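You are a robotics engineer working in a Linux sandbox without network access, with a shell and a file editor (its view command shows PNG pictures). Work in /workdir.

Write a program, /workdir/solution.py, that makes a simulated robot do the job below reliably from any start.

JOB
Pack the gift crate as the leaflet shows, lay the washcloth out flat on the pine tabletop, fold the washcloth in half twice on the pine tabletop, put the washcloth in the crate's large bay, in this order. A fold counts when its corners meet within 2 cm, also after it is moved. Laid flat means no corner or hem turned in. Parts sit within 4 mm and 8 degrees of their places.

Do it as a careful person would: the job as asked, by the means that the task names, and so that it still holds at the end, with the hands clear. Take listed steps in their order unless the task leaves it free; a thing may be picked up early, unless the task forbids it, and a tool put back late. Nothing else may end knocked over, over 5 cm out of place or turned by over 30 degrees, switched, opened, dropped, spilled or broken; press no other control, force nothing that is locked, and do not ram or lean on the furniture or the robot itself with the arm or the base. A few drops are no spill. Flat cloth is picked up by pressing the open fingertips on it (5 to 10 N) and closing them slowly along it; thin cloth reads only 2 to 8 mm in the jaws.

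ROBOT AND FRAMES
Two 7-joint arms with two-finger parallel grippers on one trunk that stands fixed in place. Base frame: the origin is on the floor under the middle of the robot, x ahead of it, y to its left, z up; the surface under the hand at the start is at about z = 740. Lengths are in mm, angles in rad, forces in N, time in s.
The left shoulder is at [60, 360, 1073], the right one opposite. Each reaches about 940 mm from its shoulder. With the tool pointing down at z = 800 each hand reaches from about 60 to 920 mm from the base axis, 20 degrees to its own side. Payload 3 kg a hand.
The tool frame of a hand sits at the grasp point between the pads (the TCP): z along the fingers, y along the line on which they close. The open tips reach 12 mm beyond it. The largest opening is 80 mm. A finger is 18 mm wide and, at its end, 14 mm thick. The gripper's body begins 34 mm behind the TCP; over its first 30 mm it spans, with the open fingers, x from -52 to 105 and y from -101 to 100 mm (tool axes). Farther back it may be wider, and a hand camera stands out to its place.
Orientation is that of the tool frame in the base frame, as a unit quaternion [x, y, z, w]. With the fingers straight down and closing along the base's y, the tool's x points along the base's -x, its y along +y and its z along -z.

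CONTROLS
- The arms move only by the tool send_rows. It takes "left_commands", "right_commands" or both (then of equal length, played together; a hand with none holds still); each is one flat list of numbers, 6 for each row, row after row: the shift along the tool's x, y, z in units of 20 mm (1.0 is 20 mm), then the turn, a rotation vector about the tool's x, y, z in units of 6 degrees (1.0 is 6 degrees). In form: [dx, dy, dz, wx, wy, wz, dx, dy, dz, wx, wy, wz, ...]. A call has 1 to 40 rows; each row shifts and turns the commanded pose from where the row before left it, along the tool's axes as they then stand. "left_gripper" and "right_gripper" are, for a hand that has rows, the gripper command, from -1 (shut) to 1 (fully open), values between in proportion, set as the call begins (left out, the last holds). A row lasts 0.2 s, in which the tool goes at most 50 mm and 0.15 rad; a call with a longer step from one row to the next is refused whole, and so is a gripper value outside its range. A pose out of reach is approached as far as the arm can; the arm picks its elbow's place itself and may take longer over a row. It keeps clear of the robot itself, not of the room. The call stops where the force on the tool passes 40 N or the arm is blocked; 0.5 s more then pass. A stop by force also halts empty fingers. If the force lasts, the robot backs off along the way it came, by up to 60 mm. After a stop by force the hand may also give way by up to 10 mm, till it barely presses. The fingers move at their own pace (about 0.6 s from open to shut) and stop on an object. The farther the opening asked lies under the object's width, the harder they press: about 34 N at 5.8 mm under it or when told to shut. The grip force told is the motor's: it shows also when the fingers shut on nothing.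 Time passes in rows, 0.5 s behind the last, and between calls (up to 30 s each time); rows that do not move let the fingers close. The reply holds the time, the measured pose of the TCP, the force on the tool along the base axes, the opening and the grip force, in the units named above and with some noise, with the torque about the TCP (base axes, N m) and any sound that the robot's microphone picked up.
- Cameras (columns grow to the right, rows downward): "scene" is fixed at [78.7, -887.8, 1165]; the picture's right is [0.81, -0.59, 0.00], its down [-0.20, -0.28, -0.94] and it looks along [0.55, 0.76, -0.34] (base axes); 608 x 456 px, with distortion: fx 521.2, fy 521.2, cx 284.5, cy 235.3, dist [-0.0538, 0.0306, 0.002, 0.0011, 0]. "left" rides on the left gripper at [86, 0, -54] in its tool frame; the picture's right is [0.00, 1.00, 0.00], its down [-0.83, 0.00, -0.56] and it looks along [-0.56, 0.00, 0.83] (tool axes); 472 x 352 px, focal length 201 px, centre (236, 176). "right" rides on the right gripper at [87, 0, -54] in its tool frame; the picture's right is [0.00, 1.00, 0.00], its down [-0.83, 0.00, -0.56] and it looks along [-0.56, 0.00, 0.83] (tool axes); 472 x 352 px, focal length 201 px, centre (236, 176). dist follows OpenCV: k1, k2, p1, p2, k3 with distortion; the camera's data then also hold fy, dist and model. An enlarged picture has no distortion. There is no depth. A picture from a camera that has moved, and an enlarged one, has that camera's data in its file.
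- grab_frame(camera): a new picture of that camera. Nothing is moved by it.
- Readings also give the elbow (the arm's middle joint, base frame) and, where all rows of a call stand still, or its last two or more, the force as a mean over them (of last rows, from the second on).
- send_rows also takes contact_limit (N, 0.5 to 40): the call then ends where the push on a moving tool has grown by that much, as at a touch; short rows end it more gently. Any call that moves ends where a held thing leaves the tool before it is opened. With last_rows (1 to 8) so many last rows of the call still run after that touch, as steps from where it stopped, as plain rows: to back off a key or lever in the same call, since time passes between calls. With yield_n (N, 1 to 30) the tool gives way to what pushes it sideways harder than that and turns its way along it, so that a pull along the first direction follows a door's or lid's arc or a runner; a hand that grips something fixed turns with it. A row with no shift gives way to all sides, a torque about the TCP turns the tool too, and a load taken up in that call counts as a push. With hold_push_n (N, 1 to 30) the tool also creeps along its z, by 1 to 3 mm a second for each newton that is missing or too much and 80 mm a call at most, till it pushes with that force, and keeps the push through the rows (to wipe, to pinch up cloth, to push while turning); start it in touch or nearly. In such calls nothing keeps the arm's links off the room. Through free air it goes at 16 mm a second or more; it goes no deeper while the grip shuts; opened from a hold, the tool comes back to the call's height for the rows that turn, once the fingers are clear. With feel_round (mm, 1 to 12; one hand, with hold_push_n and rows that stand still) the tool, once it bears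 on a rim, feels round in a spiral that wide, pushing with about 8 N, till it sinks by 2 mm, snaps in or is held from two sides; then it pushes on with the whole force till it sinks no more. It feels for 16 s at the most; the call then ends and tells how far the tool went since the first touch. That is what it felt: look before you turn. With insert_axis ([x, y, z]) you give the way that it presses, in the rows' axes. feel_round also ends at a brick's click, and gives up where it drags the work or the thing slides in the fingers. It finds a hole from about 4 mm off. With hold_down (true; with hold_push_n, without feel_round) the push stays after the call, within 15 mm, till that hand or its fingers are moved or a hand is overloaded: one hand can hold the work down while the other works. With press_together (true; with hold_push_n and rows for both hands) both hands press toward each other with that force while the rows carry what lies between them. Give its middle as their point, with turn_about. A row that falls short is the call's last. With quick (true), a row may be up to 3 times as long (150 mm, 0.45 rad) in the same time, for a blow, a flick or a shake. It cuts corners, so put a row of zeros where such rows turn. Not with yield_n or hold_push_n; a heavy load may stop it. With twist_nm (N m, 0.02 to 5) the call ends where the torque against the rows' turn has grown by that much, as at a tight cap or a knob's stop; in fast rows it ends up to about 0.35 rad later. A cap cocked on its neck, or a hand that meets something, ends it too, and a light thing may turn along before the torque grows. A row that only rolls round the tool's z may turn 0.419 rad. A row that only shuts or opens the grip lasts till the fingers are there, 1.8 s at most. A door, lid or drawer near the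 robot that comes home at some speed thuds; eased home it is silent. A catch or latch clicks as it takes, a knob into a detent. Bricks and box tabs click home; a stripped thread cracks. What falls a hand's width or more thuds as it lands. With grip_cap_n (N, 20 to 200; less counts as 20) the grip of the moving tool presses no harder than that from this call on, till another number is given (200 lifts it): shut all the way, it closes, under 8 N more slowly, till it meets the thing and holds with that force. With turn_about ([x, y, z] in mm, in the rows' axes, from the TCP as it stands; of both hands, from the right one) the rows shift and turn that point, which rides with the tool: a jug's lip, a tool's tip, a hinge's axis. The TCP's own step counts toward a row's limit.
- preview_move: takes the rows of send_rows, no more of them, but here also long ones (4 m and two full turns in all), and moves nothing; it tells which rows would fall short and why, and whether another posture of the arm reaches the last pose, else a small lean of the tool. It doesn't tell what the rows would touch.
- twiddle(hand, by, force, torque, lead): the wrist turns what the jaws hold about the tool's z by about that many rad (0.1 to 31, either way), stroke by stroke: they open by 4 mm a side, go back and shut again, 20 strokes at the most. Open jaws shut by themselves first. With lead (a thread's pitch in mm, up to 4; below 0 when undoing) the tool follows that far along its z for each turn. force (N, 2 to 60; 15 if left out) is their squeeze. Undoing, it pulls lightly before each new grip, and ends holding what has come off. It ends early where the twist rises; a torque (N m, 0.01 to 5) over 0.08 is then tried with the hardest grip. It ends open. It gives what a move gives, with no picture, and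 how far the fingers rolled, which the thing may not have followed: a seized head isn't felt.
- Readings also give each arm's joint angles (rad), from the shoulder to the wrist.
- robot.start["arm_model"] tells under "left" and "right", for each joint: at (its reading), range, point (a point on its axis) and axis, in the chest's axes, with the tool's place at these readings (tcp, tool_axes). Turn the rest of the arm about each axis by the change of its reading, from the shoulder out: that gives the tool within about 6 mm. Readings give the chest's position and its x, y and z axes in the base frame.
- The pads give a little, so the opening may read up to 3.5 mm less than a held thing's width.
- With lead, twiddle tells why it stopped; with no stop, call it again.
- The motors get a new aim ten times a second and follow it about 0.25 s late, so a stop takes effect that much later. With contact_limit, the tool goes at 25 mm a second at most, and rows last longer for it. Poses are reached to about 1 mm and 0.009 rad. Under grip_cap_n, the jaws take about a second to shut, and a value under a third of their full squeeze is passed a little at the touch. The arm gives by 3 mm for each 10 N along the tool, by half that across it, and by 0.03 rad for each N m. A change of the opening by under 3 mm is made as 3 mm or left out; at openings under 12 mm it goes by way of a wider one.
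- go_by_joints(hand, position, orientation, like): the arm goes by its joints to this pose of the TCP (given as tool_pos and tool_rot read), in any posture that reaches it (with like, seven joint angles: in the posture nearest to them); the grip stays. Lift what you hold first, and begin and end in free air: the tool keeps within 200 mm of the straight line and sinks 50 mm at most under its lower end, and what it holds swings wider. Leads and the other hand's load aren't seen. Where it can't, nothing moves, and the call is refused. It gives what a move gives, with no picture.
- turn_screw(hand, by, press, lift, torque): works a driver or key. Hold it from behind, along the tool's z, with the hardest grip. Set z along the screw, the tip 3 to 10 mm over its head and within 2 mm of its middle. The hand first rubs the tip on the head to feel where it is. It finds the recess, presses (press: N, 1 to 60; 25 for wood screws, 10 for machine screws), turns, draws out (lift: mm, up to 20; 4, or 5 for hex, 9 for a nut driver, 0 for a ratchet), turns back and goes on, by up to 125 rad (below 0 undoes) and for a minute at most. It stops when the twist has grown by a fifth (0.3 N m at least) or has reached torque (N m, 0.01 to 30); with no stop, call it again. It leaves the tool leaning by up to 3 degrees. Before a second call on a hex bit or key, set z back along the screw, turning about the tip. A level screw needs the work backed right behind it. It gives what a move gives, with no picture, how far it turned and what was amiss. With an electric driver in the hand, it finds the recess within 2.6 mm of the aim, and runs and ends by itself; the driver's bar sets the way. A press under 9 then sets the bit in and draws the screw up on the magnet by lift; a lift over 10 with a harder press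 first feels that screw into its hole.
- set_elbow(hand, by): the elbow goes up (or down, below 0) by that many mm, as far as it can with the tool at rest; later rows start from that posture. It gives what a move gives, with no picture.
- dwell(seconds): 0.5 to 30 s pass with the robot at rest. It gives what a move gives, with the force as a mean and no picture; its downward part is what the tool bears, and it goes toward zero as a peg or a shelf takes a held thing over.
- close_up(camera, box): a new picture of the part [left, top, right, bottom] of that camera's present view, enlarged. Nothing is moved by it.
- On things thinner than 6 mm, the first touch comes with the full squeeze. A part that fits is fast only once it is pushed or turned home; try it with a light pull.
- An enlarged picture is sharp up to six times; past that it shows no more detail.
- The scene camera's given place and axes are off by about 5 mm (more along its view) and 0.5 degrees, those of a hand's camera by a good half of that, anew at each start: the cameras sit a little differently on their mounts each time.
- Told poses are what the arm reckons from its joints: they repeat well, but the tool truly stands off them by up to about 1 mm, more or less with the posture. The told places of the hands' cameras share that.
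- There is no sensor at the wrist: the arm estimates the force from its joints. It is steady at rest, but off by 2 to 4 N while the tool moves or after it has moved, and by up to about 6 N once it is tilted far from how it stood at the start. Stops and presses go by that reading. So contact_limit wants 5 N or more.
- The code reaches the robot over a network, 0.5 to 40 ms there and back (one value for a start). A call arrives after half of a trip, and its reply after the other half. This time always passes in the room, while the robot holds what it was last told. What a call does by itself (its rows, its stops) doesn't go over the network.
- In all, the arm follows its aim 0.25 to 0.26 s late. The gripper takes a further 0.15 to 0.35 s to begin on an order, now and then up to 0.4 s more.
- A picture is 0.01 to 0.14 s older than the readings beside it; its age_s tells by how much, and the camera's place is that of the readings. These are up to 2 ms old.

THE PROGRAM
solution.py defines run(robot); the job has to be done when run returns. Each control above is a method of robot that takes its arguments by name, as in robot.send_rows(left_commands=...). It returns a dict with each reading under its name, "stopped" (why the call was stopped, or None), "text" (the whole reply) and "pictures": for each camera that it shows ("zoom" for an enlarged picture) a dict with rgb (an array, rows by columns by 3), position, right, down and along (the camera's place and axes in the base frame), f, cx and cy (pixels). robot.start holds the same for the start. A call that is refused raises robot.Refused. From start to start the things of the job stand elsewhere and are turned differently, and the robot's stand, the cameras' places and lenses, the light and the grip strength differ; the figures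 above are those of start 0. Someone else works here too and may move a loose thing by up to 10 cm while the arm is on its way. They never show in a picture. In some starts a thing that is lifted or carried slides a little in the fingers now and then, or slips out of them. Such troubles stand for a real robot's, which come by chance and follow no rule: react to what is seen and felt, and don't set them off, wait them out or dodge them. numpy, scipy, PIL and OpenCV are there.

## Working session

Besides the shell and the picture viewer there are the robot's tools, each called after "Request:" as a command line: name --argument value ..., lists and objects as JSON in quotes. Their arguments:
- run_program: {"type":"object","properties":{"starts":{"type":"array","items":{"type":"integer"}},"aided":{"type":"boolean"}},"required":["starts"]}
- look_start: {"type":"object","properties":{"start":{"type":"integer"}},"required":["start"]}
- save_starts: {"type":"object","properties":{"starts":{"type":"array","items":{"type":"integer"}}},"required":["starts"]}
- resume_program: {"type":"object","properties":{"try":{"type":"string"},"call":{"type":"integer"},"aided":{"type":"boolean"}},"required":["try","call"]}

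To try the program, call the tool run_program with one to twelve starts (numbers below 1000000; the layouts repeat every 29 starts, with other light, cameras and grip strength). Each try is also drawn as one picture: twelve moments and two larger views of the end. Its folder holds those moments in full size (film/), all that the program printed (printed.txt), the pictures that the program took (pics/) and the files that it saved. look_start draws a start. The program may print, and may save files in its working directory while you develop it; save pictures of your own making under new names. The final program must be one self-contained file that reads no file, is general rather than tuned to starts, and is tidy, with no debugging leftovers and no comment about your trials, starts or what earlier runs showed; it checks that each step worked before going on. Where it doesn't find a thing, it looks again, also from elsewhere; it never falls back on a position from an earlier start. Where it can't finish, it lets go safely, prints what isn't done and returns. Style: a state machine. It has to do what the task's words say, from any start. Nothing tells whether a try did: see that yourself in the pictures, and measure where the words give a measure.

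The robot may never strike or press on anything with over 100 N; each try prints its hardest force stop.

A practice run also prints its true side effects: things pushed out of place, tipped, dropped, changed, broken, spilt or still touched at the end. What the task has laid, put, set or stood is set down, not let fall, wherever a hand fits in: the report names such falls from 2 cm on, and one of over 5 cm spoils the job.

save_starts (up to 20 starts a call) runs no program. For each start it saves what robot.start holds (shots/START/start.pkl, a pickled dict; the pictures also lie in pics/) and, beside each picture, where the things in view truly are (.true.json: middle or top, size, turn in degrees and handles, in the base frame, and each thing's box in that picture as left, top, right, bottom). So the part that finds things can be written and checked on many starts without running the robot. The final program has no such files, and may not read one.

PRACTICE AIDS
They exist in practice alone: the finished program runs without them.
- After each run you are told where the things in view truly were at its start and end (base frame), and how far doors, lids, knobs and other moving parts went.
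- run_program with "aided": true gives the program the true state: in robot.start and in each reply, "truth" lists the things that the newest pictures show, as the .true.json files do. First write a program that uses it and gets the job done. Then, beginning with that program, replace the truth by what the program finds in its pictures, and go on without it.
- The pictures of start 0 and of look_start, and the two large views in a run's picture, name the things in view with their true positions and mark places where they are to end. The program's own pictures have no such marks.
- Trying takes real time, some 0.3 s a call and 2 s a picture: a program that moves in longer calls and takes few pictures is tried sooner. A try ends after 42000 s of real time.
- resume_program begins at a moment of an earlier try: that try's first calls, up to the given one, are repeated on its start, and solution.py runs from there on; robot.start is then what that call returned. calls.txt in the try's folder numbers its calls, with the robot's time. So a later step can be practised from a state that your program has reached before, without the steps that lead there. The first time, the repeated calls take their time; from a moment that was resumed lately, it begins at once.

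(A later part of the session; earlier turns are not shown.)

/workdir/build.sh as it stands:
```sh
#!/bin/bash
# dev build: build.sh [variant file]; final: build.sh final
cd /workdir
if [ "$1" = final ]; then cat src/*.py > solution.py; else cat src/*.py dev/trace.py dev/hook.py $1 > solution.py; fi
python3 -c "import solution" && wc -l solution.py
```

```bash
cd /workdir; cat src/h_cloth.py
```

```text
# ---------------------------------------------------------------- handling the washcloth

class Cloth:
    """The ways of looking at the washcloth, pushing it about and taking hold of it."""
    LEANS = sorted(itertools.product(range(-45, 46, 5), repeat=2), key=np.linalg.norm)
    SIGNS = {"right": -1, "left": 1}

    def __init__(self, scene):
        self.scene, self.arms, self.crate = scene, scene.arms, scene.crate
        skin = Gripper.skin(66)
        self.body, self.fingers = skin[skin[:, 2] <= -34], skin[skin[:, 2] > -34]

    @property
    def table(self):
        return self.scene.table

    def is_clear(self, pose):
        """Whether the hand's body is clear of everything, and its open fingers of the crate."""
        return (clearance(pose.place(self.body), self.scene.bodies()).min() > 7
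                and clearance(pose.place(self.fingers), self.crate.solids()).min() > 3)

    def stance(self, hand, xy, height, yaw, level=False):
        """The most upright pose in reach that keeps the hand clear, or None; `level` keeps both tips as high."""
        poses = (Pose(at(xy, height), yaw, heading(yaw) * pitch + heading(yaw + 90) * roll)
                 for pitch, roll in self.LEANS if not (level and roll))
        return next((pose for pose in poses if reach_left(hand, pose) >= 0 and self.is_clear(pose)), None)

    def lead(self, paths, **options):
        """Move the hands along their paths, all the way."""
        if any(pose is None for path in paths.values() for pose in path):
            raise Trouble("the washcloth is out of reach")
        stopped = self.arms.move(paths, **options)
        if stopped:
            raise Trouble(f"a move with the washcloth fell short: {stopped}")

    def approach(self, poses, gap):
        """Bring the hands over everything and down to these poses."""
        skin, bodies = Gripper.skin(80), self.scene.bodies()

        def way(hand, pose):
            now = self.arms.pose(hand).raised_to(max(100.0, self.arms.height(hand)))
            return [now] + route(now, pose.raised_to(100), skin, bodies) + [pose.raised_to(68)]

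        self.lead({hand: way(hand, pose) if pose else [None] for hand, pose in poses.items()}, gap=gap)
        self.arms.move(poses, step=20, contact_limit=15)
        if any(self.arms.pose(hand).pos[2] > pose.pos[2] + 18 for hand, pose in poses.items()):
            raise Trouble("a hand did not get down to the washcloth")

    def look_from(self, xy, height):
        """Put the left hand's camera straight above the place."""
        now, pose = self.arms.pose("left"), Pose(at(xy, height), 0, (-14, 0))
        pose = pose.shifted(-(pose.rot @ CAMERA)[:2])
        pose = leaned_to_reach("left", pose.shifted((max(0.0, 420 - pose.pos[0]), 0)))
        self.lead({"left": [now.raised_to(max(130.0, self.arms.height("left"))), pose]}, gap=80, rest=1)
        self.arms.relax("left")

    def outline(self, low, high, height=3.0):
        view = self.arms.look("left", rectangle((low + high) / 2, (high - low) / 2, TABLE_Z + height))
        return Shape(view, self.scene.white["left"], Grid(low, high, np.max(high - low) / 450), height)

    def survey(self, height=3.0):
        """Find the washcloth, from more than one place if need be, and take its outline from above."""
        table, trouble = self.table, None
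        grid = Grid((table.near - 80, table.right), (table.near + 620, table.left + 80), 2.0)
        for ahead, aside in ((140, 200), (300, 200), (140, 480)):
            self.look_from((table.near + ahead, table.left - aside), 320)
            try:
                line = Shape(self.arms.look("left"), self.scene.white["left"], grid, height).line
                return self.outline(line.min(0) - 25, line.max(0) + 25, height)
            except Trouble as unseen:
                trouble = unseen
        raise trouble

    def corner_at(self, xy, height):
        """Measure a corner that is about here from straight above."""
        self.look_from(xy, 190)
        corner = self.outline(np.subtract(xy, 110), np.add(xy, 110), height).corner_near(xy)
        if corner is None or np.linalg.norm(corner.tip - xy) > 40:
            raise Trouble("the washcloth's corner is not where it should be")
        return corner.tip

    def slide(self, start, end, yaw=0.0, turn=0.0, gap=80, height=21.0, push=7, rows=4):
        """Press on the cloth with the left fingertips and slide it over the table."""
        pose = self.stance("left", start, height, yaw, level=True) or Pose(at(start, height), yaw)
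        self.approach({"left": pose}, gap)
        self.arms.wait("left", rows, hold_push_n=push)
        self.drag(end, yaw + turn, push)

    def drag(self, end, yaw, push):
        """Move the left fingertips, which press on the cloth, to this place and yaw."""
        pose = self.arms.pose("left")
        lean = heading(yaw) * (pose.lean @ heading(pose.yaw))
        self.lead({"left": [Pose(np.r_[end, pose.pos[2]], yaw, lean)]}, step=14, hold_push_n=push)

    def pinch(self, poses, gap, push, rows=4):
        """Press the open fingertips down and close them on the cloth."""
        self.approach(poses, gap)
        self.arms.wait(list(poses), rows, hold_push_n=push)
        self.arms.shut(list(poses), 0, 200, hold_push_n=push)
        self.check_hold(poses)

    def holds(self, hand, least=1.0):
        return least < self.arms.gap(hand) < 27

    def check_hold(self, hands, least=1.0):
        for hand in hands:
            if not self.holds(hand, least):
                raise Trouble(f"the {hand} hand has no proper hold of the washcloth")

    def grip_faces(self, x, layers):
        """Take what hangs over the table's left edge between the left jaws, one above and one below."""
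        grip = Pose(at((x, self.table.left + TIP + 5), 2.0 * layers), 0, (0, -90))
        beside = grip.shifted((0, 34))
        while reach_left("left", beside) < 0 and beside.pos[0] > x - 100:
            beside = beside.shifted((-10, 0))
        over = Pose(beside.pos + (0, -10, 150), 0, (0, -45))
        self.lead({"left": [over, beside.shifted(UP * 60), beside, grip.shifted((0, 10))]},
                  step=[46, 46, 30, 20], gap=80)
        if self.arms.move({"left": grip}, step=5, contact_limit=9):
            self.arms.move({"left": self.arms.pose("left").shifted((0, 5))})
        self.arms.shut("left", 0, 200)
        self.check_hold(["left"], 2.5 * layers - 1.3)

    def withdraw(self, hands):
        """Open the hands and take them clear."""
        self.arms.wait(hands, 2, gap=60)
        back = {hand: self.arms.pose(hand).shifted(-30 * self.arms.pose(hand).rot[:, 2]) for hand in hands}
        self.arms.move({hand: [pose, pose.raised_to(max(160.0, pose.pos[2] - TABLE_Z))] for hand, pose in back.items()})
        if "right" in hands:
            self.scene.park("right")
        elif self.holds("right"):
            self.arms.move({"left": self.arms.pose("left").shifted((0, 120))})

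    def let_go(self):
        """Lower what the hands still hold onto the table, and take them clear."""
        holding = [hand for hand in HANDS if self.holds(hand) and self.arms.height(hand) > 70]
        if len(holding) < 2:
            self.withdraw([hand for hand in HANDS if hand not in holding])
        if holding:
            aside = 0.0 if "right" in holding else self.table.left - 200 - self.arms.pose("left").pos[1]
            over = {hand: self.arms.pose(hand).raised_to(max(250.0, self.arms.height(hand))) for hand in holding}
            ahead = max(self.table.near + 150, 560.0)
            self.arms.move({hand: [pose, pose.shifted((0, aside)),
                                   self.stance(hand, (ahead, pose.pos[1] + aside), 55, pose.yaw) or pose.raised_to(70)]
                            for hand, pose in over.items()}, step=25)
            self.withdraw(holding)


class Folder(Cloth):
    """The steps that lay the washcloth flat, fold it twice and put it in the bay."""
    INSET = 28.0        # from a corner's tip to the pinch
    GRIP_FROM_CORNER = 60.0
    STRIP_OVERHANG, PACKET_OVERHANG = 28.0, 31.0    # beyond the table's left edge, for a grip on the faces
    FARTHEST = 830.0    # the x that the left hand reaches on the table
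    STRIP_PRESS = dict(gap=68, height=26.0, push=9, rows=6)
    PACKET_PRESS = dict(gap=68, height=35.0, push=11, rows=8)      # firm enough that the four layers slide as one
    FLIP_SHIFT = 4.0    # toward the hems, since the layers fan the other way as they are stowed
    # The ways of the grip in the second fold and into the bay: (to the left, height, lean to the left).
    FLIP = ((122, 45, -75), (80, 92, -50), (25, 150, -10), (-45, 190, 25), (-100, 222, 38), (-100, 223, 38),
            (-50, 175, 30), (10, 138, 10), (-75, 100, 12), (-118, 58, 14), (-129, 42, 20), (-134, 35, 29))
    STOW = ((-115, 195, -45), (-110, 160, -45), (-50, 120, -45), (5, 95, -45), (30, 72, -45), (42, 57, -45))

    def __init__(self, scene):
        super().__init__(scene)
        self.laid_ends = None   # where the hands last left what they took for a hem; None while it lies in a heap
        self.twist = 0.0        # how far the packet has still to be turned before it is stowed

    def crate_side(self):
        return placed(rectangle((0, 0), Crate.HALF, 0.0), self.crate.spot)[:, 1].max()

    def lane(self):
        """The line along which both hands lay the cloth down: as far from the crate as the right hand reaches."""
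        far = max(self.table.near, 370) + SIDE
        lanes = self.table.left - np.arange(175.0, 206.0, 10.0)
        return next((y for y in lanes if self.stance("right", (far, y - 120), 25, 90)), lanes[-1])

    def abreast(self, stops, lane, span, yaws):
        """Paths for the two hands, side by side through the stops (x, height)."""
        return {hand: [self.stance(hand, (x, lane + sign * span / 2), height, yaws[hand]) for x, height in stops]
                for hand, sign in self.SIGNS.items()}

    def farthest(self, x, y, height, yaw):
        """The largest x up to the given one that the right hand reaches."""
        return next((x - back for back in range(0, 200, 10) if self.stance("right", (x - back, y), height, yaw)), x)

    def release(self, hands, gap, sweep):
        self.arms.wait(hands, 2, gap=gap)
        poses = {hand: leaned_to_reach(hand, self.arms.pose(hand).shifted(sweep), 20) for hand in hands}
        dips = {hand: UP * 0.6 * gap * abs(pose.rot[2, 1]) for hand, pose in poses.items()}     # of the lower fingertip
        self.arms.move({hand: [self.arms.pose(hand).shifted(dips[hand] / 2), pose.shifted(dips[hand]),
                               pose.raised_to(160)]
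                        for hand, pose in poses.items()}, step=[15, 15, 40])
        self.scene.park("right")

    def corner_grip(self, hand, corner):
        """The pose that straddles a corner, and the yaw with which the hand then lays it down as a far corner."""
        liked, low_high = (100, -150)[hand == "left"], yaw_range(hand, corner.tip)
        for yaw in sorted(allowed_yaws(hand, corner.tip, corner.inward, 180), key=lambda yaw: abs(yaw - liked)):
            pose = self.stance(hand, corner.tip + self.INSET * heading(corner.inward), 18, yaw, level=True)
            last = yaw + wrap(-135 * self.SIGNS[hand] - corner.inward)
            if pose and low_high[0] < last < low_high[1]:
                return pose, last
        return None, None

    def shake_out(self, shape):
        """Let the cloth hang from its trailing tip and lay it down again, till it has hung from one corner alone."""
        begin = np.array([max(self.table.near + 60, 400), self.crate_side() + 90])
        end = np.array([min(begin[0] + 290, self.FARTHEST - 20), self.table.left - 50])
        held = shape.middle
        for _ in range(4):
            corners = sorted((corner for corner in shape.corners() if corner.tip[1] > self.crate_side() + 35),
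                             key=lambda corner: 12 * min(corner.flaw, 7.0) - np.linalg.norm(corner.tip - held))
            grips = [self.corner_grip("left", corner) for corner in corners]
            pose, yaw = next((grip for grip in grips if grip[0]), (self.stance("left", shape.middle, 36, -90), -90))
            self.pinch({"left": pose}, 66, 6, 12)
            path = [self.stance("left", begin + (end - begin) * share, height, yaw)
                    for share, height in ((0.3, 420), (0, 420), (0.8, 80), (1, 50))]
            self.lead({"left": [pose.raised_to(240)] + path}, step=[36, 36, 25, 28, 20])
            single, held = self.arms.gap("left") < 5, end
            self.release(["left"], 80, (8, 8, 25))
            shape = self.survey()
            if single and np.linalg.norm(shape.line - end, axis=1).max() > 1.1 * SIDE:
                break
        self.laid_ends = []
        return shape

    def is_handy(self, right, left, span, abreast):
        """Whether the ends lie so far apart, and so far abreast, and the right hand reaches its own."""
        apart = left.tip - right.tip
        return np.linalg.norm(apart) > span and apart[1] > abreast and self.corner_grip("right", right)[0] is not None

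    def offer_hem(self, shape):
        """Choose a hem and arrange it so that each hand can take one end; returns the ends."""
        heap, crumpled = self.laid_ends is None, shape.is_crumpled()
        right, left = shape.slack_hem() if heap else shape.taut_hem(self.laid_ends)
        ahead, aside, best_facing = (200, 180, -20) if crumpled else (110, 140, -45)
        middle = np.array([max(self.table.near + ahead, 450), self.table.left - aside])
        for _ in range(4):
            facing = wrap(bearing(left.tip - right.tip) - 90)
            if abs(facing + 30) <= 70 and (crumpled or self.is_handy(right, left, 240, 90)):
                break
            turn = np.clip(wrap(best_facing - facing), -100, 100)
            self.slide(shape.middle, middle, -turn / 2 - 45, turn)
            places = middle + ([right.tip, left.tip] - shape.middle) @ about_z(turn)[:2, :2].T
            shape = self.survey()
            right, left = shape.pair_near(places)
        if crumpled and not self.is_handy(right, left, 0.9 * SIDE, 110):
            handy = np.array([max(self.table.near + 50, 400), self.crate_side() + 76])
            yaw = min(allowed_yaws("left", right.tip, right.inward, 180), key=lambda yaw: abs(yaw + 60))
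            self.slide(right.tip + 26 * heading(right.inward), handy, yaw, -115 - yaw, gap=4)
            shape, tip = self.survey(), handy + self.INSET * heading(-115)
            if heap:
                right, left = shape.corner_near(tip), shape.corner_near(left.tip, 40)
            else:
                right, left = shape.pair_near(np.array([tip, tip + SIDE * unit(left.tip - tip)]))
        if not self.is_handy(right, left, 200, 30):
            raise Trouble("the hands cannot both get at the hem")
        return right, left

    def take_hem(self, shape):
        """Pinch both ends of a hem; returns the yaws with which the hands hold it across the table."""
        right, left = self.offer_hem(shape)
        right_pose, right_yaw = self.corner_grip("right", right)
        left_pose, left_yaw = self.corner_grip("left", left)
        if left_pose is None:
            self.laid_ends = [right.tip, left.tip]
        self.pinch({"left": left_pose}, 66, 5)
        aside = np.r_[15 * heading(bearing(left.tip - right.tip) + 100), 30]        # room for the other arm
        self.arms.move({"left": Pose(left_pose.pos + aside, left_pose.yaw, left_pose.lean + (0, -28))})
        self.pinch({"right": right_pose}, 64, 5)
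        return {"right": right_yaw, "left": left_yaw}

    def span(self):
        return np.linalg.norm(self.arms.pose("left").pos - self.arms.pose("right").pos)

    def spread(self, shape):
        """Lift the cloth by one hem till it hangs free, and lay it down moving away from the robot."""
        yaws, lane, near = self.take_hem(shape), self.lane(), self.table.near
        slack, taut = (self.abreast([(max(near + 60, 420), 335)], lane, span, yaws)
                       for span in (min(self.span(), SIDE - 70), SIDE - 45))
        self.lead({hand: [self.arms.pose(hand).raised_to(130)] + slack[hand] for hand in HANDS}, step=36)
        self.arms.move({hand: taut[hand][0] or slack[hand] for hand in HANDS}, step=4, contact_limit=8)
        self.check_hold(HANDS)
        span = self.span() - 4
        end = self.farthest(max(near, 410) + SIDE, lane - span / 2, 52, yaws["right"])
        begin = max(end - 350, near - 60, 360)
        stops = (begin, 325), (begin, 300), (begin + 40, 230), (end - 90, 75), (end - 20, 62), (end, 52)
        self.lead(self.abreast(stops, lane, span, yaws), step=[20, 8, 25, 25, 22, 15])
        self.laid_ends = [self.arms.pose(hand).pos[:2] for hand in self.SIGNS]
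        self.release(HANDS, 80, (10, 0, 25))

    def smooth(self):
        """Draw the cloth out by its far hem till it lies flat and wholly on the table; returns its outline."""
        shape = self.survey()
        for _ in range(3):
            if shape.is_crumpled() and shape.line[:, 0].min() > self.table.near + 5:
                break
            far, rolled = shape.quad()[1:3].mean(0), SIDE - shape.sides()[[0, 2]].min()
            ahead = max(np.clip(3 * rolled - 20, 25, 70), self.table.near + 20 + SIDE - far[0])
            aside = np.clip(0.0, self.crate_side() + 12 - shape.line[:, 1].min(),
                            self.table.left - 8 - shape.line[:, 1].max())
            self.slide(far - (45, 0), (min(far[0] + ahead - 45, self.FARTHEST), far[1] + aside))
            shape = self.survey()
            if shape.is_flat() and self.table.holds(shape.line).all() or not shape.is_open():
                break
        if shape.is_open():
            self.laid_ends = []
        return shape

    def fold_once(self, shape):
        """Lift the flat cloth by the ends of its middle line, so that the halves hang together, and lay it down."""
        tips, near = shape.tips(), self.table.near
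        halves = np.linalg.norm(tips[[1, 2]] - tips[[0, 3]], axis=1) / 2 + 2
        for _ in range(3):
            ends = [tips[far] + unit(tips[close] - tips[far]) * half
                    for (close, far), half in zip(((0, 1), (3, 2)), halves)]
            across = unit(ends[1] - ends[0])
            places = {"right": ends[0] + 36 * across, "left": ends[1] - 36 * across}
            yaws = {"right": bearing(across), "left": bearing(across) - 180}
            back = next((back for back in range(0, 140, 10)
                         if self.stance("right", places["right"] - (back, 0), 20, yaws["right"], level=True)), 140)
            if not back:
                break
            start = tips[[0, 3]].mean(0) + (max(45, near + back + 25 - tips[0, 0]), 0)
            self.slide(start, start - (back + 5, 0))
            tips = self.survey().tips()
        self.pinch({hand: self.stance(hand, places[hand], 20, yaws[hand], level=True) for hand in HANDS}, 46, 7)
        lane, span, yaws = self.lane(), np.linalg.norm(places["left"] - places["right"]), {"right": 90, "left": -90}
        end = self.farthest(max(near + 175, 590), lane - span / 2, 34, 90)
        begin = max(end - 230, near - 40, 365)
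        graze = (145, 118) if begin > near - 30 else (115, 95)
        stops = (begin, 165), (begin + 10, graze[0]), (begin + 90, graze[1]), (end - 35, 48), (end, 34)
        paths = self.abreast(stops, lane, span, yaws)
        self.lead({hand: [self.arms.pose(hand).raised_to(150), paths[hand][0]] for hand in HANDS}, step=22, rest=3)
        self.lead({hand: paths[hand][1:] for hand in HANDS}, step=18)
        self.release(HANDS, 40, (45, 0, 4))

    def hem_line(self):
        """The x at which the hems are to lie, so that the folded cloth is on the table and well in reach."""
        return max(self.table.near + 170, 565.0)

    def turn_strip(self, shape):
        """Turn the strip end for end, so that the slacker end of its upper layer takes the short way round the fold."""
        quad, lane = shape.quad(), self.table.left - 160
        turn = 270 - bearing(quad[3] - quad[0])
        self.slide(shape.middle, (self.hem_line() - 20, lane), -170, turn, **self.STRIP_PRESS)
        self.drag((self.hem_line() - SIDE / 4, lane), turn - 170, self.STRIP_PRESS["push"])

    def fold_twice(self, shape):
        """Take the strip's left end by its faces and turn it over onto the right end."""
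        _, right, left, _ = shape.tips()
        x, edge, half = self.hem_line(), self.table.left + self.STRIP_OVERHANG, np.linalg.norm(left - right) / 2
        for _ in range(3):
            skew = bearing(left - right) - 90
            self.slide(left - 65 * heading(skew) - 80 * heading(skew + 90), (x - 65, edge - 80),
                       skew - 90, -skew, 60, 26)
            right, left = self.corner_at((x, edge - 2 * half), 6.0), self.corner_at((x, edge), 0.0)
            if abs(left[1] - edge) < 8 and abs(left[0] - right[0]) < 15:
                break
        x = left[0] - self.GRIP_FROM_CORNER
        self.grip_faces(x, 2)
        shares = np.interp([aside for aside, _, _ in self.FLIP], (-122, 122), (1, 0))
        shift = right[0] - left[0] + self.FLIP_SHIFT
        path = [self.cleared(Pose(at((x + shift * share, right[1] + SIDE / 2 + aside), height), 0, (0, lean)))
                for share, (aside, height, lean) in zip(shares, self.FLIP)]
        self.lead({"left": path[:-3]}, step=20)
        self.lead({"left": path[-3:]}, step=11)     # slowly and upright, or the inner corner droops and is turned under
        self.arms.wait("left", gap=30)
        pose, self.twist = self.arms.pose("left"), 90.0
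        self.arms.move({"left": [self.cleared(pose.shifted((0, -25, 12))), Pose(pose.pos + (0, -25, 130))]},
                       step=[10, 40])

    def cleared(self, pose):
        """The pose, raised as far as the hand's body needs to pass the crate."""
        bodies = self.crate.solids() + self.crate.contents()
        while clearance(pose.place(self.body), bodies).min() < 2:
            pose = pose.shifted(UP * 3)
        return pose

    def stow(self, shape):
        """Turn the packet's open side over the table's edge, take it there, and draw it over the wall into the bay."""
        quad, edge = shape.quad(), self.table.left + self.PACKET_OVERHANG
        skew = bearing(quad[2] - quad[1]) - 90
        x, half = self.hem_line() + 5, SIDE / 4
        start = quad[1] + half * (heading(skew + 90) - heading(skew))
        self.slide(start, (x - half, edge - half), skew - 90, self.twist - skew, **self.PACKET_PRESS)
        self.twist = 0.0
        corner = self.corner_at((x, edge), 8.0)
        if abs(corner[1] - edge) > 7:
            self.slide(corner - half, (corner[0] - half, edge - half), 0, 0, **self.PACKET_PRESS)
            corner = self.corner_at((corner[0], edge), 8.0)
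        x = corner[0] - self.GRIP_FROM_CORNER
        self.grip_faces(x, 4)
        rise = [Pose(at((x, self.table.left + aside), height), 0, (0, lean))
                for aside, height, lean in ((10, 60, -85), (-20, 130, -75), (-100, 195, -70))]
        yaw, along = self.crate.spot[2], Crate.BAY[0] + half - self.GRIP_FROM_CORNER
        path = [Pose(placed((along, aside, height), self.crate.spot), yaw, heading(yaw + 90) * lean)
                for aside, height, lean in self.STOW]
        self.lead({"left": rise + path[:1]}, step=25, rest=3)
        self.lead({"left": path[1:]}, step=16)
        self.arms.wait("left", gap=30)
        pose, aside = self.arms.pose("left"), np.r_[heading(yaw + 90), 0]
        self.arms.move({"left": [pose.shifted(20 * aside + 14 * UP), pose.shifted(35 * aside + 45 * UP),
                                 Pose(pose.pos + 35 * aside + 130 * UP, 0, (-14, 0))]}, step=[10, 15, 40])

    def view_bay(self):
        bay = placed(np.r_[Crate.BAY, 0.0], self.crate.spot)[:2]
        self.look_from(bay, 260)
        self.scene.sight_crate("left", 7.0)
        return self.outline(bay - 170, bay + 170, 22.0)

    def in_bay(self, shape):
        own = own_frame(np.pad(shape.line, ((0, 0), (0, 1))), self.crate.spot)[:, :2]
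        return box_distance(own - Crate.BAY, Crate.BAY_HALF).max() < 4
```

```bash
cd /workdir; cat dev/v9.py; echo ------; cat dev/v4.py | head -40; echo -----; cat dev/v5.py; echo ----; cat dev/v6.py; cat dev/s2.sh
```

```text
def topple(J,p,turn,rng):
    S,P=J.scene,J.packer; B=S.bodies(but=p); w=2*p.half[0]; G=[g for g in p.grips if g[1]==w]; opts=[]
    takes=grips_at('right',p,p.spot,B,[16],range(-30,35,5),G)
    for spot in S.free_spots(p,False,3):
        for sg in (-1,1):
            L=grips_at('right',p,spot,B,[16],{q+sg*turn for q,_ in takes},[(y,w,0) for y in range(0,360,30)])
            opts+=[Transfer('right',p,spot,g,t,l) for g in takes for t in takes[g] for l in L.get((g[0]+sg*turn,w),())]
    if not opts: print('NOTOPPLE',p.name,turn); return
    P.move=m=min(opts,key=lambda m:m.cost+4*np.cos(np.radians(m.leave.yaw-rng))); P.pick(); P.carry_to(m.leave.shifted(UP*22)); P.lower(m.leave.shifted(UP*-1)); ax=np.diff(P.held([(0,0,0),(0,0,1)]),axis=0)[0]
    c=P.held([(0,0,p.height/2)])[0]; P.release(w+16); v=S.view_of('right',rectangle(c[:2],(70,70),760),90,200)
    T=[t for t in J.arms.robot.last if t['name'].endswith(p.name.split()[-1])]; t=min(T,key=lambda t:np.linalg.norm(t['centre']-c),default=None)
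    print('TOPPLED',p.name,turn,'az',round(bearing(ax)),c,t and (t['centre'],t['yaw'],t['tilt']))
    if t:
        p.spot=np.r_[t['centre'][:2],bearing(ax),0]
        if t['tilt']>20: p.posture=Toppled(p)
def variant(J,n):
    rng=np.random.default_rng(n); real=J.pick; first=[1]
    @functools.wraps(real)
    def pick():
        if not first: return real()
        first.pop(); S=J.scene; S.rest=S.parts[0].rest(); K=(1,)
        for k in K:
            try: topple(J,S.parts[k],55 if k<4 else [30,45,75,88][n%4],rng.uniform(0,360))
            except Trouble as e: print('FAILED',e); J.packer.put_back()
        for k in K: S.parts[k].upset=True
        return J.find_crate
    J.pick=pick; J.spread=J.finish
------
def topple(J,p,turn,rng):
    S,P=J.scene,J.packer; B=S.bodies(but=p); w=2*p.half[0]; G=[g for g in p.grips if g[1]==w]; opts=[]
    takes=grips_at('right',p,p.spot,B,[16],range(-30,35,5),G)
    for spot in S.free_spots(p,False,3):
        for sg in (-1,1):
            L=grips_at('right',p,spot,B,[16],{q+sg*turn for q,_ in takes},[(y,w,0) for y in range(0,360,30)])
            opts+=[Transfer('right',p,spot,g,t,l) for g in takes for t in takes[g] for l in L.get((g[0]+sg*turn,w),())]
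    if not opts: print('NOTOPPLE',p.name,turn); return
    P.move=m=min(opts,key=lambda m:m.cost+4*np.cos(np.radians(m.leave.yaw-rng))); P.pick(); P.carry_to(m.leave.shifted(UP*22)); P.lower(m.leave.shifted(UP*-1)); ax=np.diff(P.held([(0,0,0),(0,0,1)]),axis=0)[0]
    c=P.held([(0,0,p.height/2)])[0]; P.release(w+16); v=S.view_of('right',rectangle(c[:2],(70,70),760),90,200)
    T=[t for t in J.arms.robot.last if t['name'].endswith(p.name.split()[-1])]; t=min(T,key=lambda t:np.linalg.norm(t['centre']-c),default=None)
    print('TOPPLED',p.name,turn,'az',round(bearing(ax)),c,t and (t['centre'],t['yaw'],t['tilt']))
    if t:
        p.spot=np.r_[t['centre'][:2],bearing(ax),0]
        if t['tilt']>20: p.posture=Toppled(p)
        for tu,pi in ((0,0),(90,0),(180,0),(60,25)):
            try: S.view_of('right',placed(p.posture.hull(25),p.spot),tu,150,pi)
            except Trouble as e: print(e)
def variant(J,n):
    rng=np.random.default_rng(n)
    def pick():
        S=J.scene; S.rest=S.parts[0].rest()
        for k in (3,4,5,6,2,1):
            try: topple(J,S.parts[k],55 if k<4 else [[20,25,30,35],[40,45,55,65],[75,85,90,95]][k-4][n%4],rng.uniform(0,360))
            except Trouble as e: print('FAILED',e); J.packer.put_back()
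        print('SURVEY'); S.survey(); S.survey(0)
    J.pick=pick
-----
def topple(J,p,turn,rng):
    S,P=J.scene,J.packer; B=S.bodies(but=p); w=2*p.half[0]; G=[g for g in p.grips if g[1]==w]; opts=[]
    takes=grips_at('right',p,p.spot,B,[16],range(-30,35,5),G)
    for spot in S.free_spots(p,False,3):
        for sg in (-1,1):
            L=grips_at('right',p,spot,B,[16],{q+sg*turn for q,_ in takes},[(y,w,0) for y in range(0,360,30)])
            opts+=[Transfer('right',p,spot,g,t,l) for g in takes for t in takes[g] for l in L.get((g[0]+sg*turn,w),())]
    if not opts: print('NOTOPPLE',p.name,turn); return
    P.move=m=min(opts,key=lambda m:m.cost+4*np.cos(np.radians(m.leave.yaw-rng))); P.pick(); P.carry_to(m.leave.shifted(UP*22)); P.lower(m.leave.shifted(UP*-1)); ax=np.diff(P.held([(0,0,0),(0,0,1)]),axis=0)[0]
    c=P.held([(0,0,p.height/2)])[0]; P.release(w+16); v=S.view_of('right',rectangle(c[:2],(70,70),760),90,200)
    T=[t for t in J.arms.robot.last if t['name'].endswith(p.name.split()[-1])]; t=min(T,key=lambda t:np.linalg.norm(t['centre']-c),default=None)
    print('TOPPLED',p.name,turn,'az',round(bearing(ax)),c,t and (t['centre'],t['yaw'],t['tilt']))
    if t:
        p.spot=np.r_[t['centre'][:2],bearing(ax),0]
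        if t['tilt']>20: p.posture=Toppled(p)
def variant(J,n):
    rng=np.random.default_rng(n); real=J.pick; first=[1]
    @functools.wraps(real)
    def pick():
        if not first: return real()
        first.pop(); S=J.scene; S.rest=S.parts[0].rest(); K=(1+n%3,4+n//3%3)
        for k in K:
            try: topple(J,S.parts[k],55 if k<4 else [30,45,75,88][n%4],rng.uniform(0,360))
            except Trouble as e: print('FAILED',e); J.packer.put_back()
        for k in K: S.parts[k].upset=True
        return J.find_crate
    J.pick=pick; J.spread=J.finish
----
def corner(J,p,local,turn=0):
    """stand a part in the bay, then shove it with the held grip toward a corner/wall"""
    S,P=J.scene,J.packer; B=S.bodies(but=p)
    P.move=m=min(Transfer.level(p,S.free_spots(p,True,1),B),key=lambda m:m.cost); P.pick()
    g=S.crate.spot_of(np.r_[local,0,0]); P.carry_to(m.leave.shifted(np.r_[g[:2]-m.goal[:2],20])); P.release(58)
    p.spot=np.r_[g[:3],5]; p.upset=True
_v5=variant
def variant(J,n):
    if n not in (241,242,246,249): return _v5(J,n)
    real=J.pick; first=[1]
    @functools.wraps(real)
    def pick():
        S=J.scene
        if not first or not S.parts[3].packed: return real()
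        first.pop(); corner(J,S.parts[4],{241:(3,-72),242:(-132,-72),246:(3,72),249:(-132,72)}[n]); return J.find_crate
    J.pick=pick; J.spread=J.finish
#!/bin/bash
# s2.sh RUN: plans, troubles and result per start
for d in runs/$1_*; do echo "${d#*start}: $(grep -E '^(PLAN.*Toppled|PLAN$|TOPPLED|NOTOPPLE|CRASH|FAILED|BAY|Not done|[a-z_]+: )' $d/printed.txt | sed -E 's/^PLAN (.*) Toppled[a-zA-Z]* (left|right) (-?[0-9]+) .*-> -?[0-9]+ (-?[0-9]+) .*/T(\1 \3>\4)/; s/^TOPPLED ([a-z]*).*/top \1/; s/the (right|left) hand was stopped.*held thing.*/SLIP/; s/^BAY.* max/BAY/; s/ top [0-9.]*$//; s/^(Not done: [a-z]+).*/\1/' | tr '\n' '|' | cut -c1-${2:-400})"; done
```

```bash
cd /workdir; sed -i 's/J.pick=pick; J.spread=J.finish/J.pick=pick; J.find_edge=J.finish/' dev/v5.py; ./build.sh dev/v5.py
```

```text
2678 solution.py
```

Request:
run_program --starts '[240,241,242,243,244,245,247,248]' --aided true

```text
start 240: the program ran to its end; ended at 383 s after 207 calls; force stops 0; side effects: none; picture: runs/059_start240/film.png
truly, at the start (base frame, mm): crate divider middle [578.0, -180.0, 771.0], turned -9.0 degrees; bubble bath bottle middle [554.0, -353.0, 782.0], turned -114.0 degrees; lip balm middle [723.0, -159.0, 769.0], turned -63.0 degrees; guest soap middle [643.0, -286.0, 760.0], turned 142.0 degrees; gift ball middle [741.0, -301.0, 765.0], turned -163.0 degrees; gift ball middle [554.0, -284.0, 765.0], turned -175.0 degrees; gift ball middle [453.0, -285.0, 765.0], turned 162.0 degrees; washcloth middle [683.0, 290.0, 759.0], its own corners [[698.0, 384.0, 743.0], [621.0, 304.0, 743.0], [711.0, 113.0, 743.0], [789.0, 320.0, 745.0]], 37% lying open; pine tabletop top [748.0, 40.0, 740.0], turned -90.0 degrees; crate's large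 bay top [592.0, -25.0, 745.0], turned -90.0 degrees; divider rest middle [578.0, -180.0, 749.0], turned -99.0 degrees; pine gift crate middle [656.0, -25.0, 760.0], turned -90.0 degrees; leaflet middle [932.0, -150.0, 873.0], turned -90.0 degrees
truly, at the end (base frame, mm): crate divider middle [687.0, -29.0, 772.0], turned -90.0 degrees; bubble bath bottle middle [783.0, 36.0, 806.0], turned -144.0 degrees; lip balm middle [785.0, -13.0, 793.0], turned -138.0 degrees; guest soap middle [783.0, -81.0, 784.0], turned -90.0 degrees; gift ball middle [723.0, 33.0, 789.0], turned -40.0 degrees; gift ball middle [723.0, -29.0, 789.0], turned 64.0 degrees; gift ball middle [724.0, -93.0, 789.0], turned 162.0 degrees; washcloth middle [683.0, 290.0, 759.0], its own corners [[698.0, 384.0, 743.0], [621.0, 304.0, 743.0], [711.0, 113.0, 743.0], [789.0, 320.0, 745.0]], 37% lying open; crate's large bay top [591.0, -29.0, 745.0], turned -90.0 degrees
truly, parts that move: light switch rocker turns from -7 (shut) to 7 (open) degrees: 7 at the start, 7 to 7 on the way, 7 at the end
all [723.6 -92.4   0.1  24. ] [723.6 -92.6   0.1  24. ] 0.58
  shows green ball 1.0
  shows green ball 1.0
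  meas pink ball [723.4  33.6   0.1  24. ] [723.2  33.1   0.1  24. ] 0.6
  shows pink ball 1.0
  shows pink ball 1.0
  #207 t382.5 R[14] [420.3,-559.4,1039.3] y19.9 l[-0.1,0.1] F[-2.4,0.9,-0.4] g80.1 n0 
Not done: lay the washcloth flat, fold it once, fold it twice, put it in the bay
CPU 38

start 241: the program ran to its end; ended at 484 s after 245 calls; force stops 0; side effects: none; picture: runs/059_start241/film.png
truly, at the start (base frame, mm): crate divider middle [622.0, -169.0, 771.0], turned 0.0 degrees; bubble bath bottle middle [630.0, -266.0, 782.0], turned -10.0 degrees; lip balm middle [794.0, -242.0, 769.0], turned -160.0 degrees; guest soap middle [676.0, -326.0, 760.0], turned 5.0 degrees; gift ball middle [519.0, -344.0, 765.0], turned -90.0 degrees; gift ball middle [717.0, -261.0, 765.0], turned -46.0 degrees; gift ball middle [535.0, -274.0, 765.0], turned 160.0 degrees; washcloth middle [608.0, 291.0, 759.0], its own corners [[622.0, 379.0, 743.0], [547.0, 304.0, 743.0], [641.0, 116.0, 743.0], [710.0, 320.0, 744.0]], 37% lying open; pine tabletop top [748.0, 40.0, 740.0], turned -90.0 degrees; crate's large bay top [592.0, -25.0, 745.0], turned -90.0 degrees; divider rest middle [622.0, -169.0, 749.0], turned -90.0 degrees; pine gift crate middle [656.0, -25.0, 760.0], turned -90.0 degrees; leaflet middle [936.0, -157.0, 873.0], turned -90.0 degrees
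truly, at the end (base frame, mm): crate divider middle [688.0, -31.0, 772.0], turned 90.0 degrees; bubble bath bottle middle [784.0, 33.0, 806.0], turned -55.0 degrees; lip balm middle [786.0, -15.0, 793.0], turned -123.0 degrees; guest soap middle [784.0, -84.0, 784.0], turned 90.0 degrees; gift ball middle [723.0, 30.0, 789.0], turned 162.0 degrees; gift ball middle [724.0, -32.0, 789.0], turned -47.0 degrees; gift ball middle [724.0, -96.0, 789.0], turned -164.0 degrees; washcloth middle [608.0, 291.0, 759.0], its own corners [[622.0, 379.0, 743.0], [547.0, 304.0, 743.0], [641.0, 116.0, 743.0], [710.0, 320.0, 744.0]], 37% lying open; pine tabletop top [748.0, 40.0, 740.0], turned -90.0 degrees; crate's large bay top [592.0, -32.0, 745.0], turned -90.0 degrees
truly, parts that move: light switch rocker turns from -7 (shut) to 7 (open) degrees: 7 at the start, 7 to 7 on the way, 7 at the end
ll 1.0
  #244 t481.1 R[14] [421.7,-560.4,1038.4] y20.0 l[0.1,-0.1] F[-0.6,-0.4,-0.4] g79.5 n0 
  #245 t483.7 R[0] [421.5,-560.8,1038.1] y20.1 l[0.4,-0.2] F[-0.8,-0.5,0.3] g79.5 n0 hand=right position=[421.7,-560.4,1038.4] like=[-0.935,-0.435,0.45,2.541,0.0,0.988,-0.641] orientation=[-0.174,0.985,-0.001,0.001]
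Not done: lay the washcloth flat, fold it once, fold it twice, put it in the bay
CPU 57

start 242: the program ran to its end; ended at 402 s after 209 calls; force stops 0; side effects: none; picture: runs/059_start242/film.png
truly, at the start (base frame, mm): crate divider middle [581.0, -177.0, 771.0], turned -2.0 degrees; bubble bath bottle middle [695.0, -345.0, 782.0], turned 84.0 degrees; lip balm middle [737.0, -166.0, 769.0], turned -31.0 degrees; guest soap middle [575.0, -342.0, 760.0], turned 121.0 degrees; gift ball middle [487.0, -269.0, 765.0], turned 138.0 degrees; gift ball middle [619.0, -262.0, 765.0], turned -113.0 degrees; gift ball middle [435.0, -188.0, 765.0], turned -128.0 degrees; washcloth middle [620.0, 304.0, 760.0], its own corners [[668.0, 399.0, 743.0], [573.0, 339.0, 743.0], [583.0, 138.0, 743.0], [733.0, 281.0, 744.0]], 36% lying open; pine tabletop top [698.0, 40.0, 740.0], turned -90.0 degrees; crate's large bay top [542.0, -25.0, 745.0], turned -90.0 degrees; divider rest middle [581.0, -177.0, 749.0], turned -92.0 degrees; leaflet middle [882.0, -150.0, 873.0], turned -90.0 degrees; pine gift crate middle [606.0, -25.0, 760.0], turned -90.0 degrees; light switch rocker middle [984.0, -330.0, 1193.0], turned to 7.0 degrees (shut -7.0, open 7.0)
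truly, at the end (base frame, mm): crate divider middle [639.0, -30.0, 772.0], turned -90.0 degrees; bubble bath bottle middle [736.0, 34.0, 806.0], turned 20.0 degrees; lip balm middle [736.0, -15.0, 793.0], turned -31.0 degrees; guest soap middle [734.0, -84.0, 784.0], turned 90.0 degrees; gift ball middle [675.0, 31.0, 789.0], turned -138.0 degrees; gift ball middle [674.0, -32.0, 789.0], turned -173.0 degrees; gift ball middle [674.0, -95.0, 789.0], turned -114.0 degrees; washcloth middle [620.0, 304.0, 760.0], its own corners [[668.0, 399.0, 743.0], [573.0, 339.0, 743.0], [583.0, 138.0, 743.0], [733.0, 281.0, 744.0]], 36% lying open; pine tabletop top [698.0, 40.0, 740.0], turned -90.0 degrees; crate's large bay top [542.0, -30.0, 745.0], turned -90.0 degrees
truly, parts that move: light switch rocker turns from -7 (shut) to 7 (open) degrees: 7 at the start, 7 to 7 on the way, 7 at the end
k ball 1.0
  #208 t399.0 R[14] [422.2,-560.0,1039.4] y20.1 l[0.1,0.2] F[-0.6,-0.8,-1.0] g79.6 n0 
  #209 t401.8 R[0] [422.0,-560.5,1039.6] y20.3 l[0.4,-0.1] F[-0.4,-0.5,0.9] g79.6 n0 hand=right position=[422.2,-560.0,1039.4] like=[-0.928,-0.463,0.45,2.534,0.0,1.011,-0.6] orientation=[-0.175,0.985,0.002,0.001]
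Not done: lay the washcloth flat, fold it once, fold it twice, put it in the bay
CPU 45

start 243: the program ran to its end; ended at 277 s after 146 calls; force stops 0; side effects: none; picture: runs/059_start243/film.png
truly, at the start (base frame, mm): crate divider middle [621.0, -168.0, 771.0], turned 0.0 degrees; bubble bath bottle middle [548.0, -231.0, 782.0], turned 125.0 degrees; lip balm middle [632.0, -339.0, 769.0], turned 169.0 degrees; guest soap middle [562.0, -342.0, 760.0], turned -136.0 degrees; gift ball middle [673.0, -269.0, 765.0], turned -64.0 degrees; gift ball middle [414.0, -214.0, 765.0], turned 108.0 degrees; gift ball middle [491.0, -298.0, 765.0], turned -89.0 degrees; washcloth middle [568.0, 300.0, 759.0], its own corners [[618.0, 395.0, 743.0], [520.0, 337.0, 743.0], [531.0, 135.0, 743.0], [684.0, 276.0, 744.0]], 35% lying open; pine tabletop top [698.0, 40.0, 740.0], turned -90.0 degrees; crate's large bay top [542.0, -25.0, 745.0], turned -90.0 degrees; divider rest middle [621.0, -168.0, 749.0], turned -90.0 degrees; pine gift crate middle [606.0, -25.0, 760.0], turned -90.0 degrees; leaflet middle [882.0, -150.0, 873.0], turned -90.0 degrees
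truly, at the end (base frame, mm): crate divider middle [640.0, -30.0, 772.0], turned 90.0 degrees; bubble bath bottle middle [738.0, 36.0, 806.0], turned 140.0 degrees; lip balm middle [738.0, -14.0, 793.0], turned 169.0 degrees; guest soap middle [736.0, -83.0, 784.0], turned -90.0 degrees; gift ball middle [678.0, 34.0, 789.0], turned 42.0 degrees; gift ball middle [677.0, -30.0, 789.0], turned -144.0 degrees; gift ball middle [677.0, -93.0, 789.0], turned -88.0 degrees; washcloth middle [568.0, 300.0, 759.0], its own corners [[618.0, 395.0, 743.0], [520.0, 337.0, 743.0], [531.0, 135.0, 743.0], [684.0, 276.0, 744.0]], 35% lying open; pine tabletop top [698.0, 40.0, 740.0], turned -90.0 degrees; crate's large bay top [544.0, -30.0, 745.0], turned -90.0 degrees
ball [678.3 -92.7  -0.2  24. ] [678.7 -92.6  -0.2  24. ] 0.76
  shows green ball 1.0
  shows green ball 1.0
  meas pink ball [678.8  33.3  -0.2  24. ] [678.8  33.6  -0.2  24. ] 0.56
  shows pink ball 1.0
  shows pink ball 1.0
  #146 t277.2 R[14] [419.4,-559.7,1040.4] y20.0 l[-0.1,0.1] F[0.0,1.2,0.9] g80.0 n0 
Not done: lay the washcloth flat, fold it once, fold it twice, put it in the bay
CPU 31

start 244: the program ran to its end; ended at 508 s after 260 calls; force stops 0; side effects: none; picture: runs/059_start244/film.png
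truly, at the start (base frame, mm): crate divider middle [568.0, -225.0, 771.0], turned -1.0 degrees; bubble bath bottle middle [624.0, -306.0, 782.0], turned 64.0 degrees; lip balm middle [700.0, -259.0, 769.0], turned 155.0 degrees; guest soap middle [643.0, -392.0, 760.0], turned -131.0 degrees; gift ball middle [394.0, -367.0, 765.0], turned -89.0 degrees; gift ball middle [505.0, -313.0, 765.0], turned -57.0 degrees; gift ball middle [410.0, -291.0, 765.0], turned -54.0 degrees; washcloth middle [515.0, 276.0, 759.0], its own corners [[533.0, 366.0, 743.0], [453.0, 290.0, 743.0], [540.0, 103.0, 743.0], [623.0, 309.0, 745.0]], 36% lying open; pine tabletop top [648.0, -10.0, 740.0], turned -90.0 degrees; crate's large bay top [492.0, -75.0, 745.0], turned -90.0 degrees; divider rest middle [568.0, -225.0, 749.0], turned -91.0 degrees; pine gift crate middle [556.0, -75.0, 760.0], turned -90.0 degrees; light switch rocker middle [934.0, -380.0, 1193.0], turned to 7.0 degrees (shut -7.0, open 7.0); leaflet middle [832.0, -200.0, 873.0], turned -90.0 degrees
truly, at the end (base frame, mm): crate divider middle [588.0, -80.0, 772.0], turned -90.0 degrees; bubble bath bottle middle [685.0, -16.0, 806.0], turned 63.0 degrees; lip balm middle [685.0, -65.0, 793.0], turned -63.0 degrees; guest soap middle [683.0, -133.0, 784.0], turned -90.0 degrees; gift ball middle [625.0, -18.0, 789.0], turned -45.0 degrees; gift ball middle [626.0, -81.0, 789.0], turned -52.0 degrees; gift ball middle [625.0, -144.0, 789.0], turned -159.0 degrees; washcloth middle [515.0, 276.0, 759.0], its own corners [[533.0, 366.0, 743.0], [453.0, 290.0, 743.0], [540.0, 103.0, 743.0], [623.0, 309.0, 745.0]], 36% lying open; pine tabletop top [648.0, -10.0, 740.0], turned -90.0 degrees; crate's large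 bay top [492.0, -79.0, 745.0], turned -90.0 degrees
truly, parts that move: light switch rocker turns from -7 (shut) to 7 (open) degrees: 7 at the start, 7 to 7 on the way, 7 at the end
504.9 R[12] [422.2,-558.7,1041.2] y20.0 l[-0.1,-0.2] F[-0.3,-0.9,-0.4] g79.9 n0 
  #260 t508.1 R[0] [422.4,-558.7,1041.6] y20.3 l[-0.1,-0.5] F[-0.1,-1.1,-0.1] g79.9 n0 hand=right position=[422.2,-558.7,1041.2] like=[-0.8479999999999999,-0.754,0.45,2.498,0.0,1.192,-0.3] orientation=[-0.174,0.985,-0.002,-0.001]
Not done: lay the washcloth flat, fold it once, fold it twice, put it in the bay
CPU 67

start 245: the program ran to its end; ended at 534 s after 290 calls; force stops 0; side effects: none; picture: runs/059_start245/film.png
truly, at the start (base frame, mm): crate divider middle [709.0, -217.0, 771.0], turned 1.0 degrees; bubble bath bottle middle [548.0, -234.0, 782.0], turned 6.0 degrees; lip balm middle [466.0, -395.0, 769.0], turned -38.0 degrees; guest soap middle [538.0, -307.0, 760.0], turned -90.0 degrees; gift ball middle [523.0, -393.0, 765.0], turned -84.0 degrees; gift ball middle [758.0, -309.0, 765.0], turned 123.0 degrees; gift ball middle [475.0, -242.0, 765.0], turned -166.0 degrees; washcloth middle [716.0, 263.0, 760.0], its own corners [[741.0, 346.0, 743.0], [657.0, 281.0, 744.0], [731.0, 89.0, 743.0], [823.0, 279.0, 743.0]], 36% lying open; pine tabletop top [748.0, -10.0, 740.0], turned -90.0 degrees; crate's large bay top [592.0, -75.0, 745.0], turned -90.0 degrees; divider rest middle [709.0, -217.0, 749.0], turned -89.0 degrees; pine gift crate middle [656.0, -75.0, 760.0], turned -90.0 degrees; leaflet middle [932.0, -200.0, 873.0], turned -90.0 degrees
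truly, at the end (base frame, mm): crate divider middle [690.0, -80.0, 772.0], turned 90.0 degrees; bubble bath bottle middle [786.0, -13.0, 806.0], turned 177.0 degrees; lip balm middle [787.0, -63.0, 793.0], turned -156.0 degrees; guest soap middle [785.0, -132.0, 784.0], turned -90.0 degrees; gift ball middle [727.0, -17.0, 789.0], turned -54.0 degrees; gift ball middle [725.0, -81.0, 789.0], turned 108.0 degrees; gift ball middle [725.0, -142.0, 789.0], turned -136.0 degrees; washcloth middle [716.0, 263.0, 760.0], its own corners [[741.0, 346.0, 743.0], [657.0, 281.0, 744.0], [731.0, 89.0, 743.0], [823.0, 279.0, 743.0]], 36% lying open; pine tabletop top [748.0, -10.0, 740.0], turned -90.0 degrees; crate's large bay top [593.0, -79.0, 745.0], turned -90.0 degrees
truly, parts that move: light switch rocker turns from -7 (shut) to 7 (open) degrees: 7 at the start, 7 to 7 on the way, 7 at the end
#289 t531.1 R[13] [422.1,-560.0,1040.4] y20.3 l[-0.2,-0.0] F[-1.2,-1.1,0.6] g79.6 n0 
  #290 t533.6 R[0] [423.4,-559.5,1039.9] y20.1 l[-0.2,0.2] F[1.0,-0.5,2.0] g79.6 n0 hand=right position=[422.1,-560.0,1040.4] like=[-0.8759999999999999,-0.67,0.45,2.506,0.0,1.136,-0.375] orientation=[-0.176,0.984,0.0,-0.002]
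Not done: lay the washcloth flat, fold it once, fold it twice, put it in the bay
CPU 64

start 247: the program ran to its end; ended at 471 s after 225 calls; force stops 0; side effects: none; picture: runs/059_start247/film.png
truly, at the start (base frame, mm): crate divider middle [701.0, -72.0, 771.0], turned -6.0 degrees; bubble bath bottle middle [739.0, -204.0, 782.0], turned 50.0 degrees; lip balm middle [652.0, -136.0, 769.0], turned -178.0 degrees; guest soap middle [831.0, -220.0, 760.0], turned 45.0 degrees; gift ball middle [540.0, -236.0, 765.0], turned -83.0 degrees; gift ball middle [660.0, -220.0, 765.0], turned -6.0 degrees; gift ball middle [823.0, -139.0, 765.0], turned -85.0 degrees; washcloth middle [686.0, 403.0, 759.0], its own corners [[700.0, 491.0, 743.0], [626.0, 417.0, 743.0], [715.0, 228.0, 743.0], [791.0, 433.0, 744.0]], 37% lying open; pine tabletop top [798.0, 140.0, 740.0], turned -90.0 degrees; crate's large bay top [641.0, 75.0, 745.0], turned -90.0 degrees; divider rest middle [701.0, -72.0, 749.0], turned -96.0 degrees; pine gift crate middle [706.0, 75.0, 760.0], turned -90.0 degrees
truly, at the end (base frame, mm): crate divider middle [737.0, 69.0, 772.0], turned 90.0 degrees; bubble bath bottle middle [832.0, 133.0, 806.0], turned 140.0 degrees; lip balm middle [832.0, 83.0, 793.0], turned -132.0 degrees; guest soap middle [833.0, 16.0, 784.0], turned -90.0 degrees; gift ball middle [772.0, 130.0, 789.0], turned -67.0 degrees; gift ball middle [772.0, 68.0, 789.0], turned -111.0 degrees; gift ball middle [771.0, 5.0, 789.0], turned -55.0 degrees; washcloth middle [686.0, 403.0, 759.0], its own corners [[700.0, 491.0, 743.0], [626.0, 417.0, 743.0], [715.0, 228.0, 743.0], [791.0, 433.0, 744.0]], 37% lying open; crate's large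 bay top [640.0, 69.0, 745.0], turned -90.0 degrees
truly, parts that move: light switch rocker turns from -7 (shut) to 7 (open) degrees: 7 at the start, 7 to 7 on the way, 7 at the end
  #224 t469.4 R[16] [420.0,-559.8,1040.9] y20.0 l[-0.1,0.1] F[1.9,2.1,1.6] g79.4 n0 
  #225 t470.9 R[0] [420.3,-560.0,1041.2] y19.9 l[-0.1,0.3] F[1.1,0.0,1.8] g79.4 n0 hand=right position=[420.0,-559.8,1040.9] like=[-0.9510000000000001,-0.38,0.45,2.546,0.0,0.976,-0.799] orientation=[-0.174,0.985,0.001,-0.001]
Not done: lay the washcloth flat, fold it once, fold it twice, put it in the bay
CPU 52

start 248: the program ran to its end; ended at 457 s after 233 calls; force stops 0; side effects: none; picture: runs/059_start248/film.png
truly, at the start (base frame, mm): crate divider middle [623.0, -224.0, 771.0], turned 1.0 degrees; bubble bath bottle middle [657.0, -387.0, 782.0], turned -54.0 degrees; lip balm middle [713.0, -326.0, 769.0], turned -30.0 degrees; guest soap middle [631.0, -312.0, 760.0], turned -115.0 degrees; gift ball middle [450.0, -241.0, 765.0], turned 12.0 degrees; gift ball middle [543.0, -363.0, 765.0], turned 12.0 degrees; gift ball middle [462.0, -327.0, 765.0], turned 21.0 degrees; washcloth middle [574.0, 223.0, 759.0], its own corners [[586.0, 319.0, 743.0], [512.0, 236.0, 743.0], [606.0, 49.0, 743.0], [682.0, 254.0, 746.0]], 37% lying open; pine tabletop top [698.0, -10.0, 740.0], turned -90.0 degrees; crate's large bay top [542.0, -75.0, 745.0], turned -90.0 degrees; divider rest middle [623.0, -224.0, 749.0], turned -89.0 degrees; pine gift crate middle [606.0, -75.0, 760.0], turned -90.0 degrees
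truly, at the end (base frame, mm): crate divider middle [637.0, -79.0, 772.0], turned 90.0 degrees; bubble bath bottle middle [733.0, -14.0, 806.0], turned 69.0 degrees; lip balm middle [733.0, -63.0, 793.0], turned -46.0 degrees; guest soap middle [732.0, -131.0, 784.0], turned -90.0 degrees; gift ball middle [673.0, -17.0, 789.0], turned -138.0 degrees; gift ball middle [674.0, -79.0, 789.0], turned 117.0 degrees; gift ball middle [672.0, -142.0, 789.0], turned 134.0 degrees; washcloth middle [574.0, 223.0, 759.0], its own corners [[586.0, 319.0, 743.0], [512.0, 236.0, 743.0], [606.0, 49.0, 743.0], [682.0, 254.0, 746.0]], 37% lying open; pine tabletop top [698.0, -10.0, 740.0], turned -90.0 degrees; crate's large bay top [541.0, -79.0, 745.0], turned -90.0 degrees
truly, parts that move: light switch rocker turns from -7 (shut) to 7 (open) degrees: 7 at the start, 7 to 7 on the way, 7 at the end
pink ball 0.99
  #232 t454.4 R[13] [420.4,-560.2,1040.5] y20.4 l[0.3,0.1] F[0.8,0.0,-0.1] g80.0 n0 
  #233 t456.9 R[0] [420.1,-560.3,1040.2] y20.3 l[0.3,0.1] F[-1.4,0.6,-0.7] g80.0 n0 hand=right position=[420.4,-560.2,1040.5] like=[-0.567,-1.433,0.45,2.435,0.0,1.731,0.026] orientation=[-0.177,0.984,0.0,0.003]
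Not done: lay the washcloth flat, fold it once, fold it twice, put it in the bay
CPU 50
```

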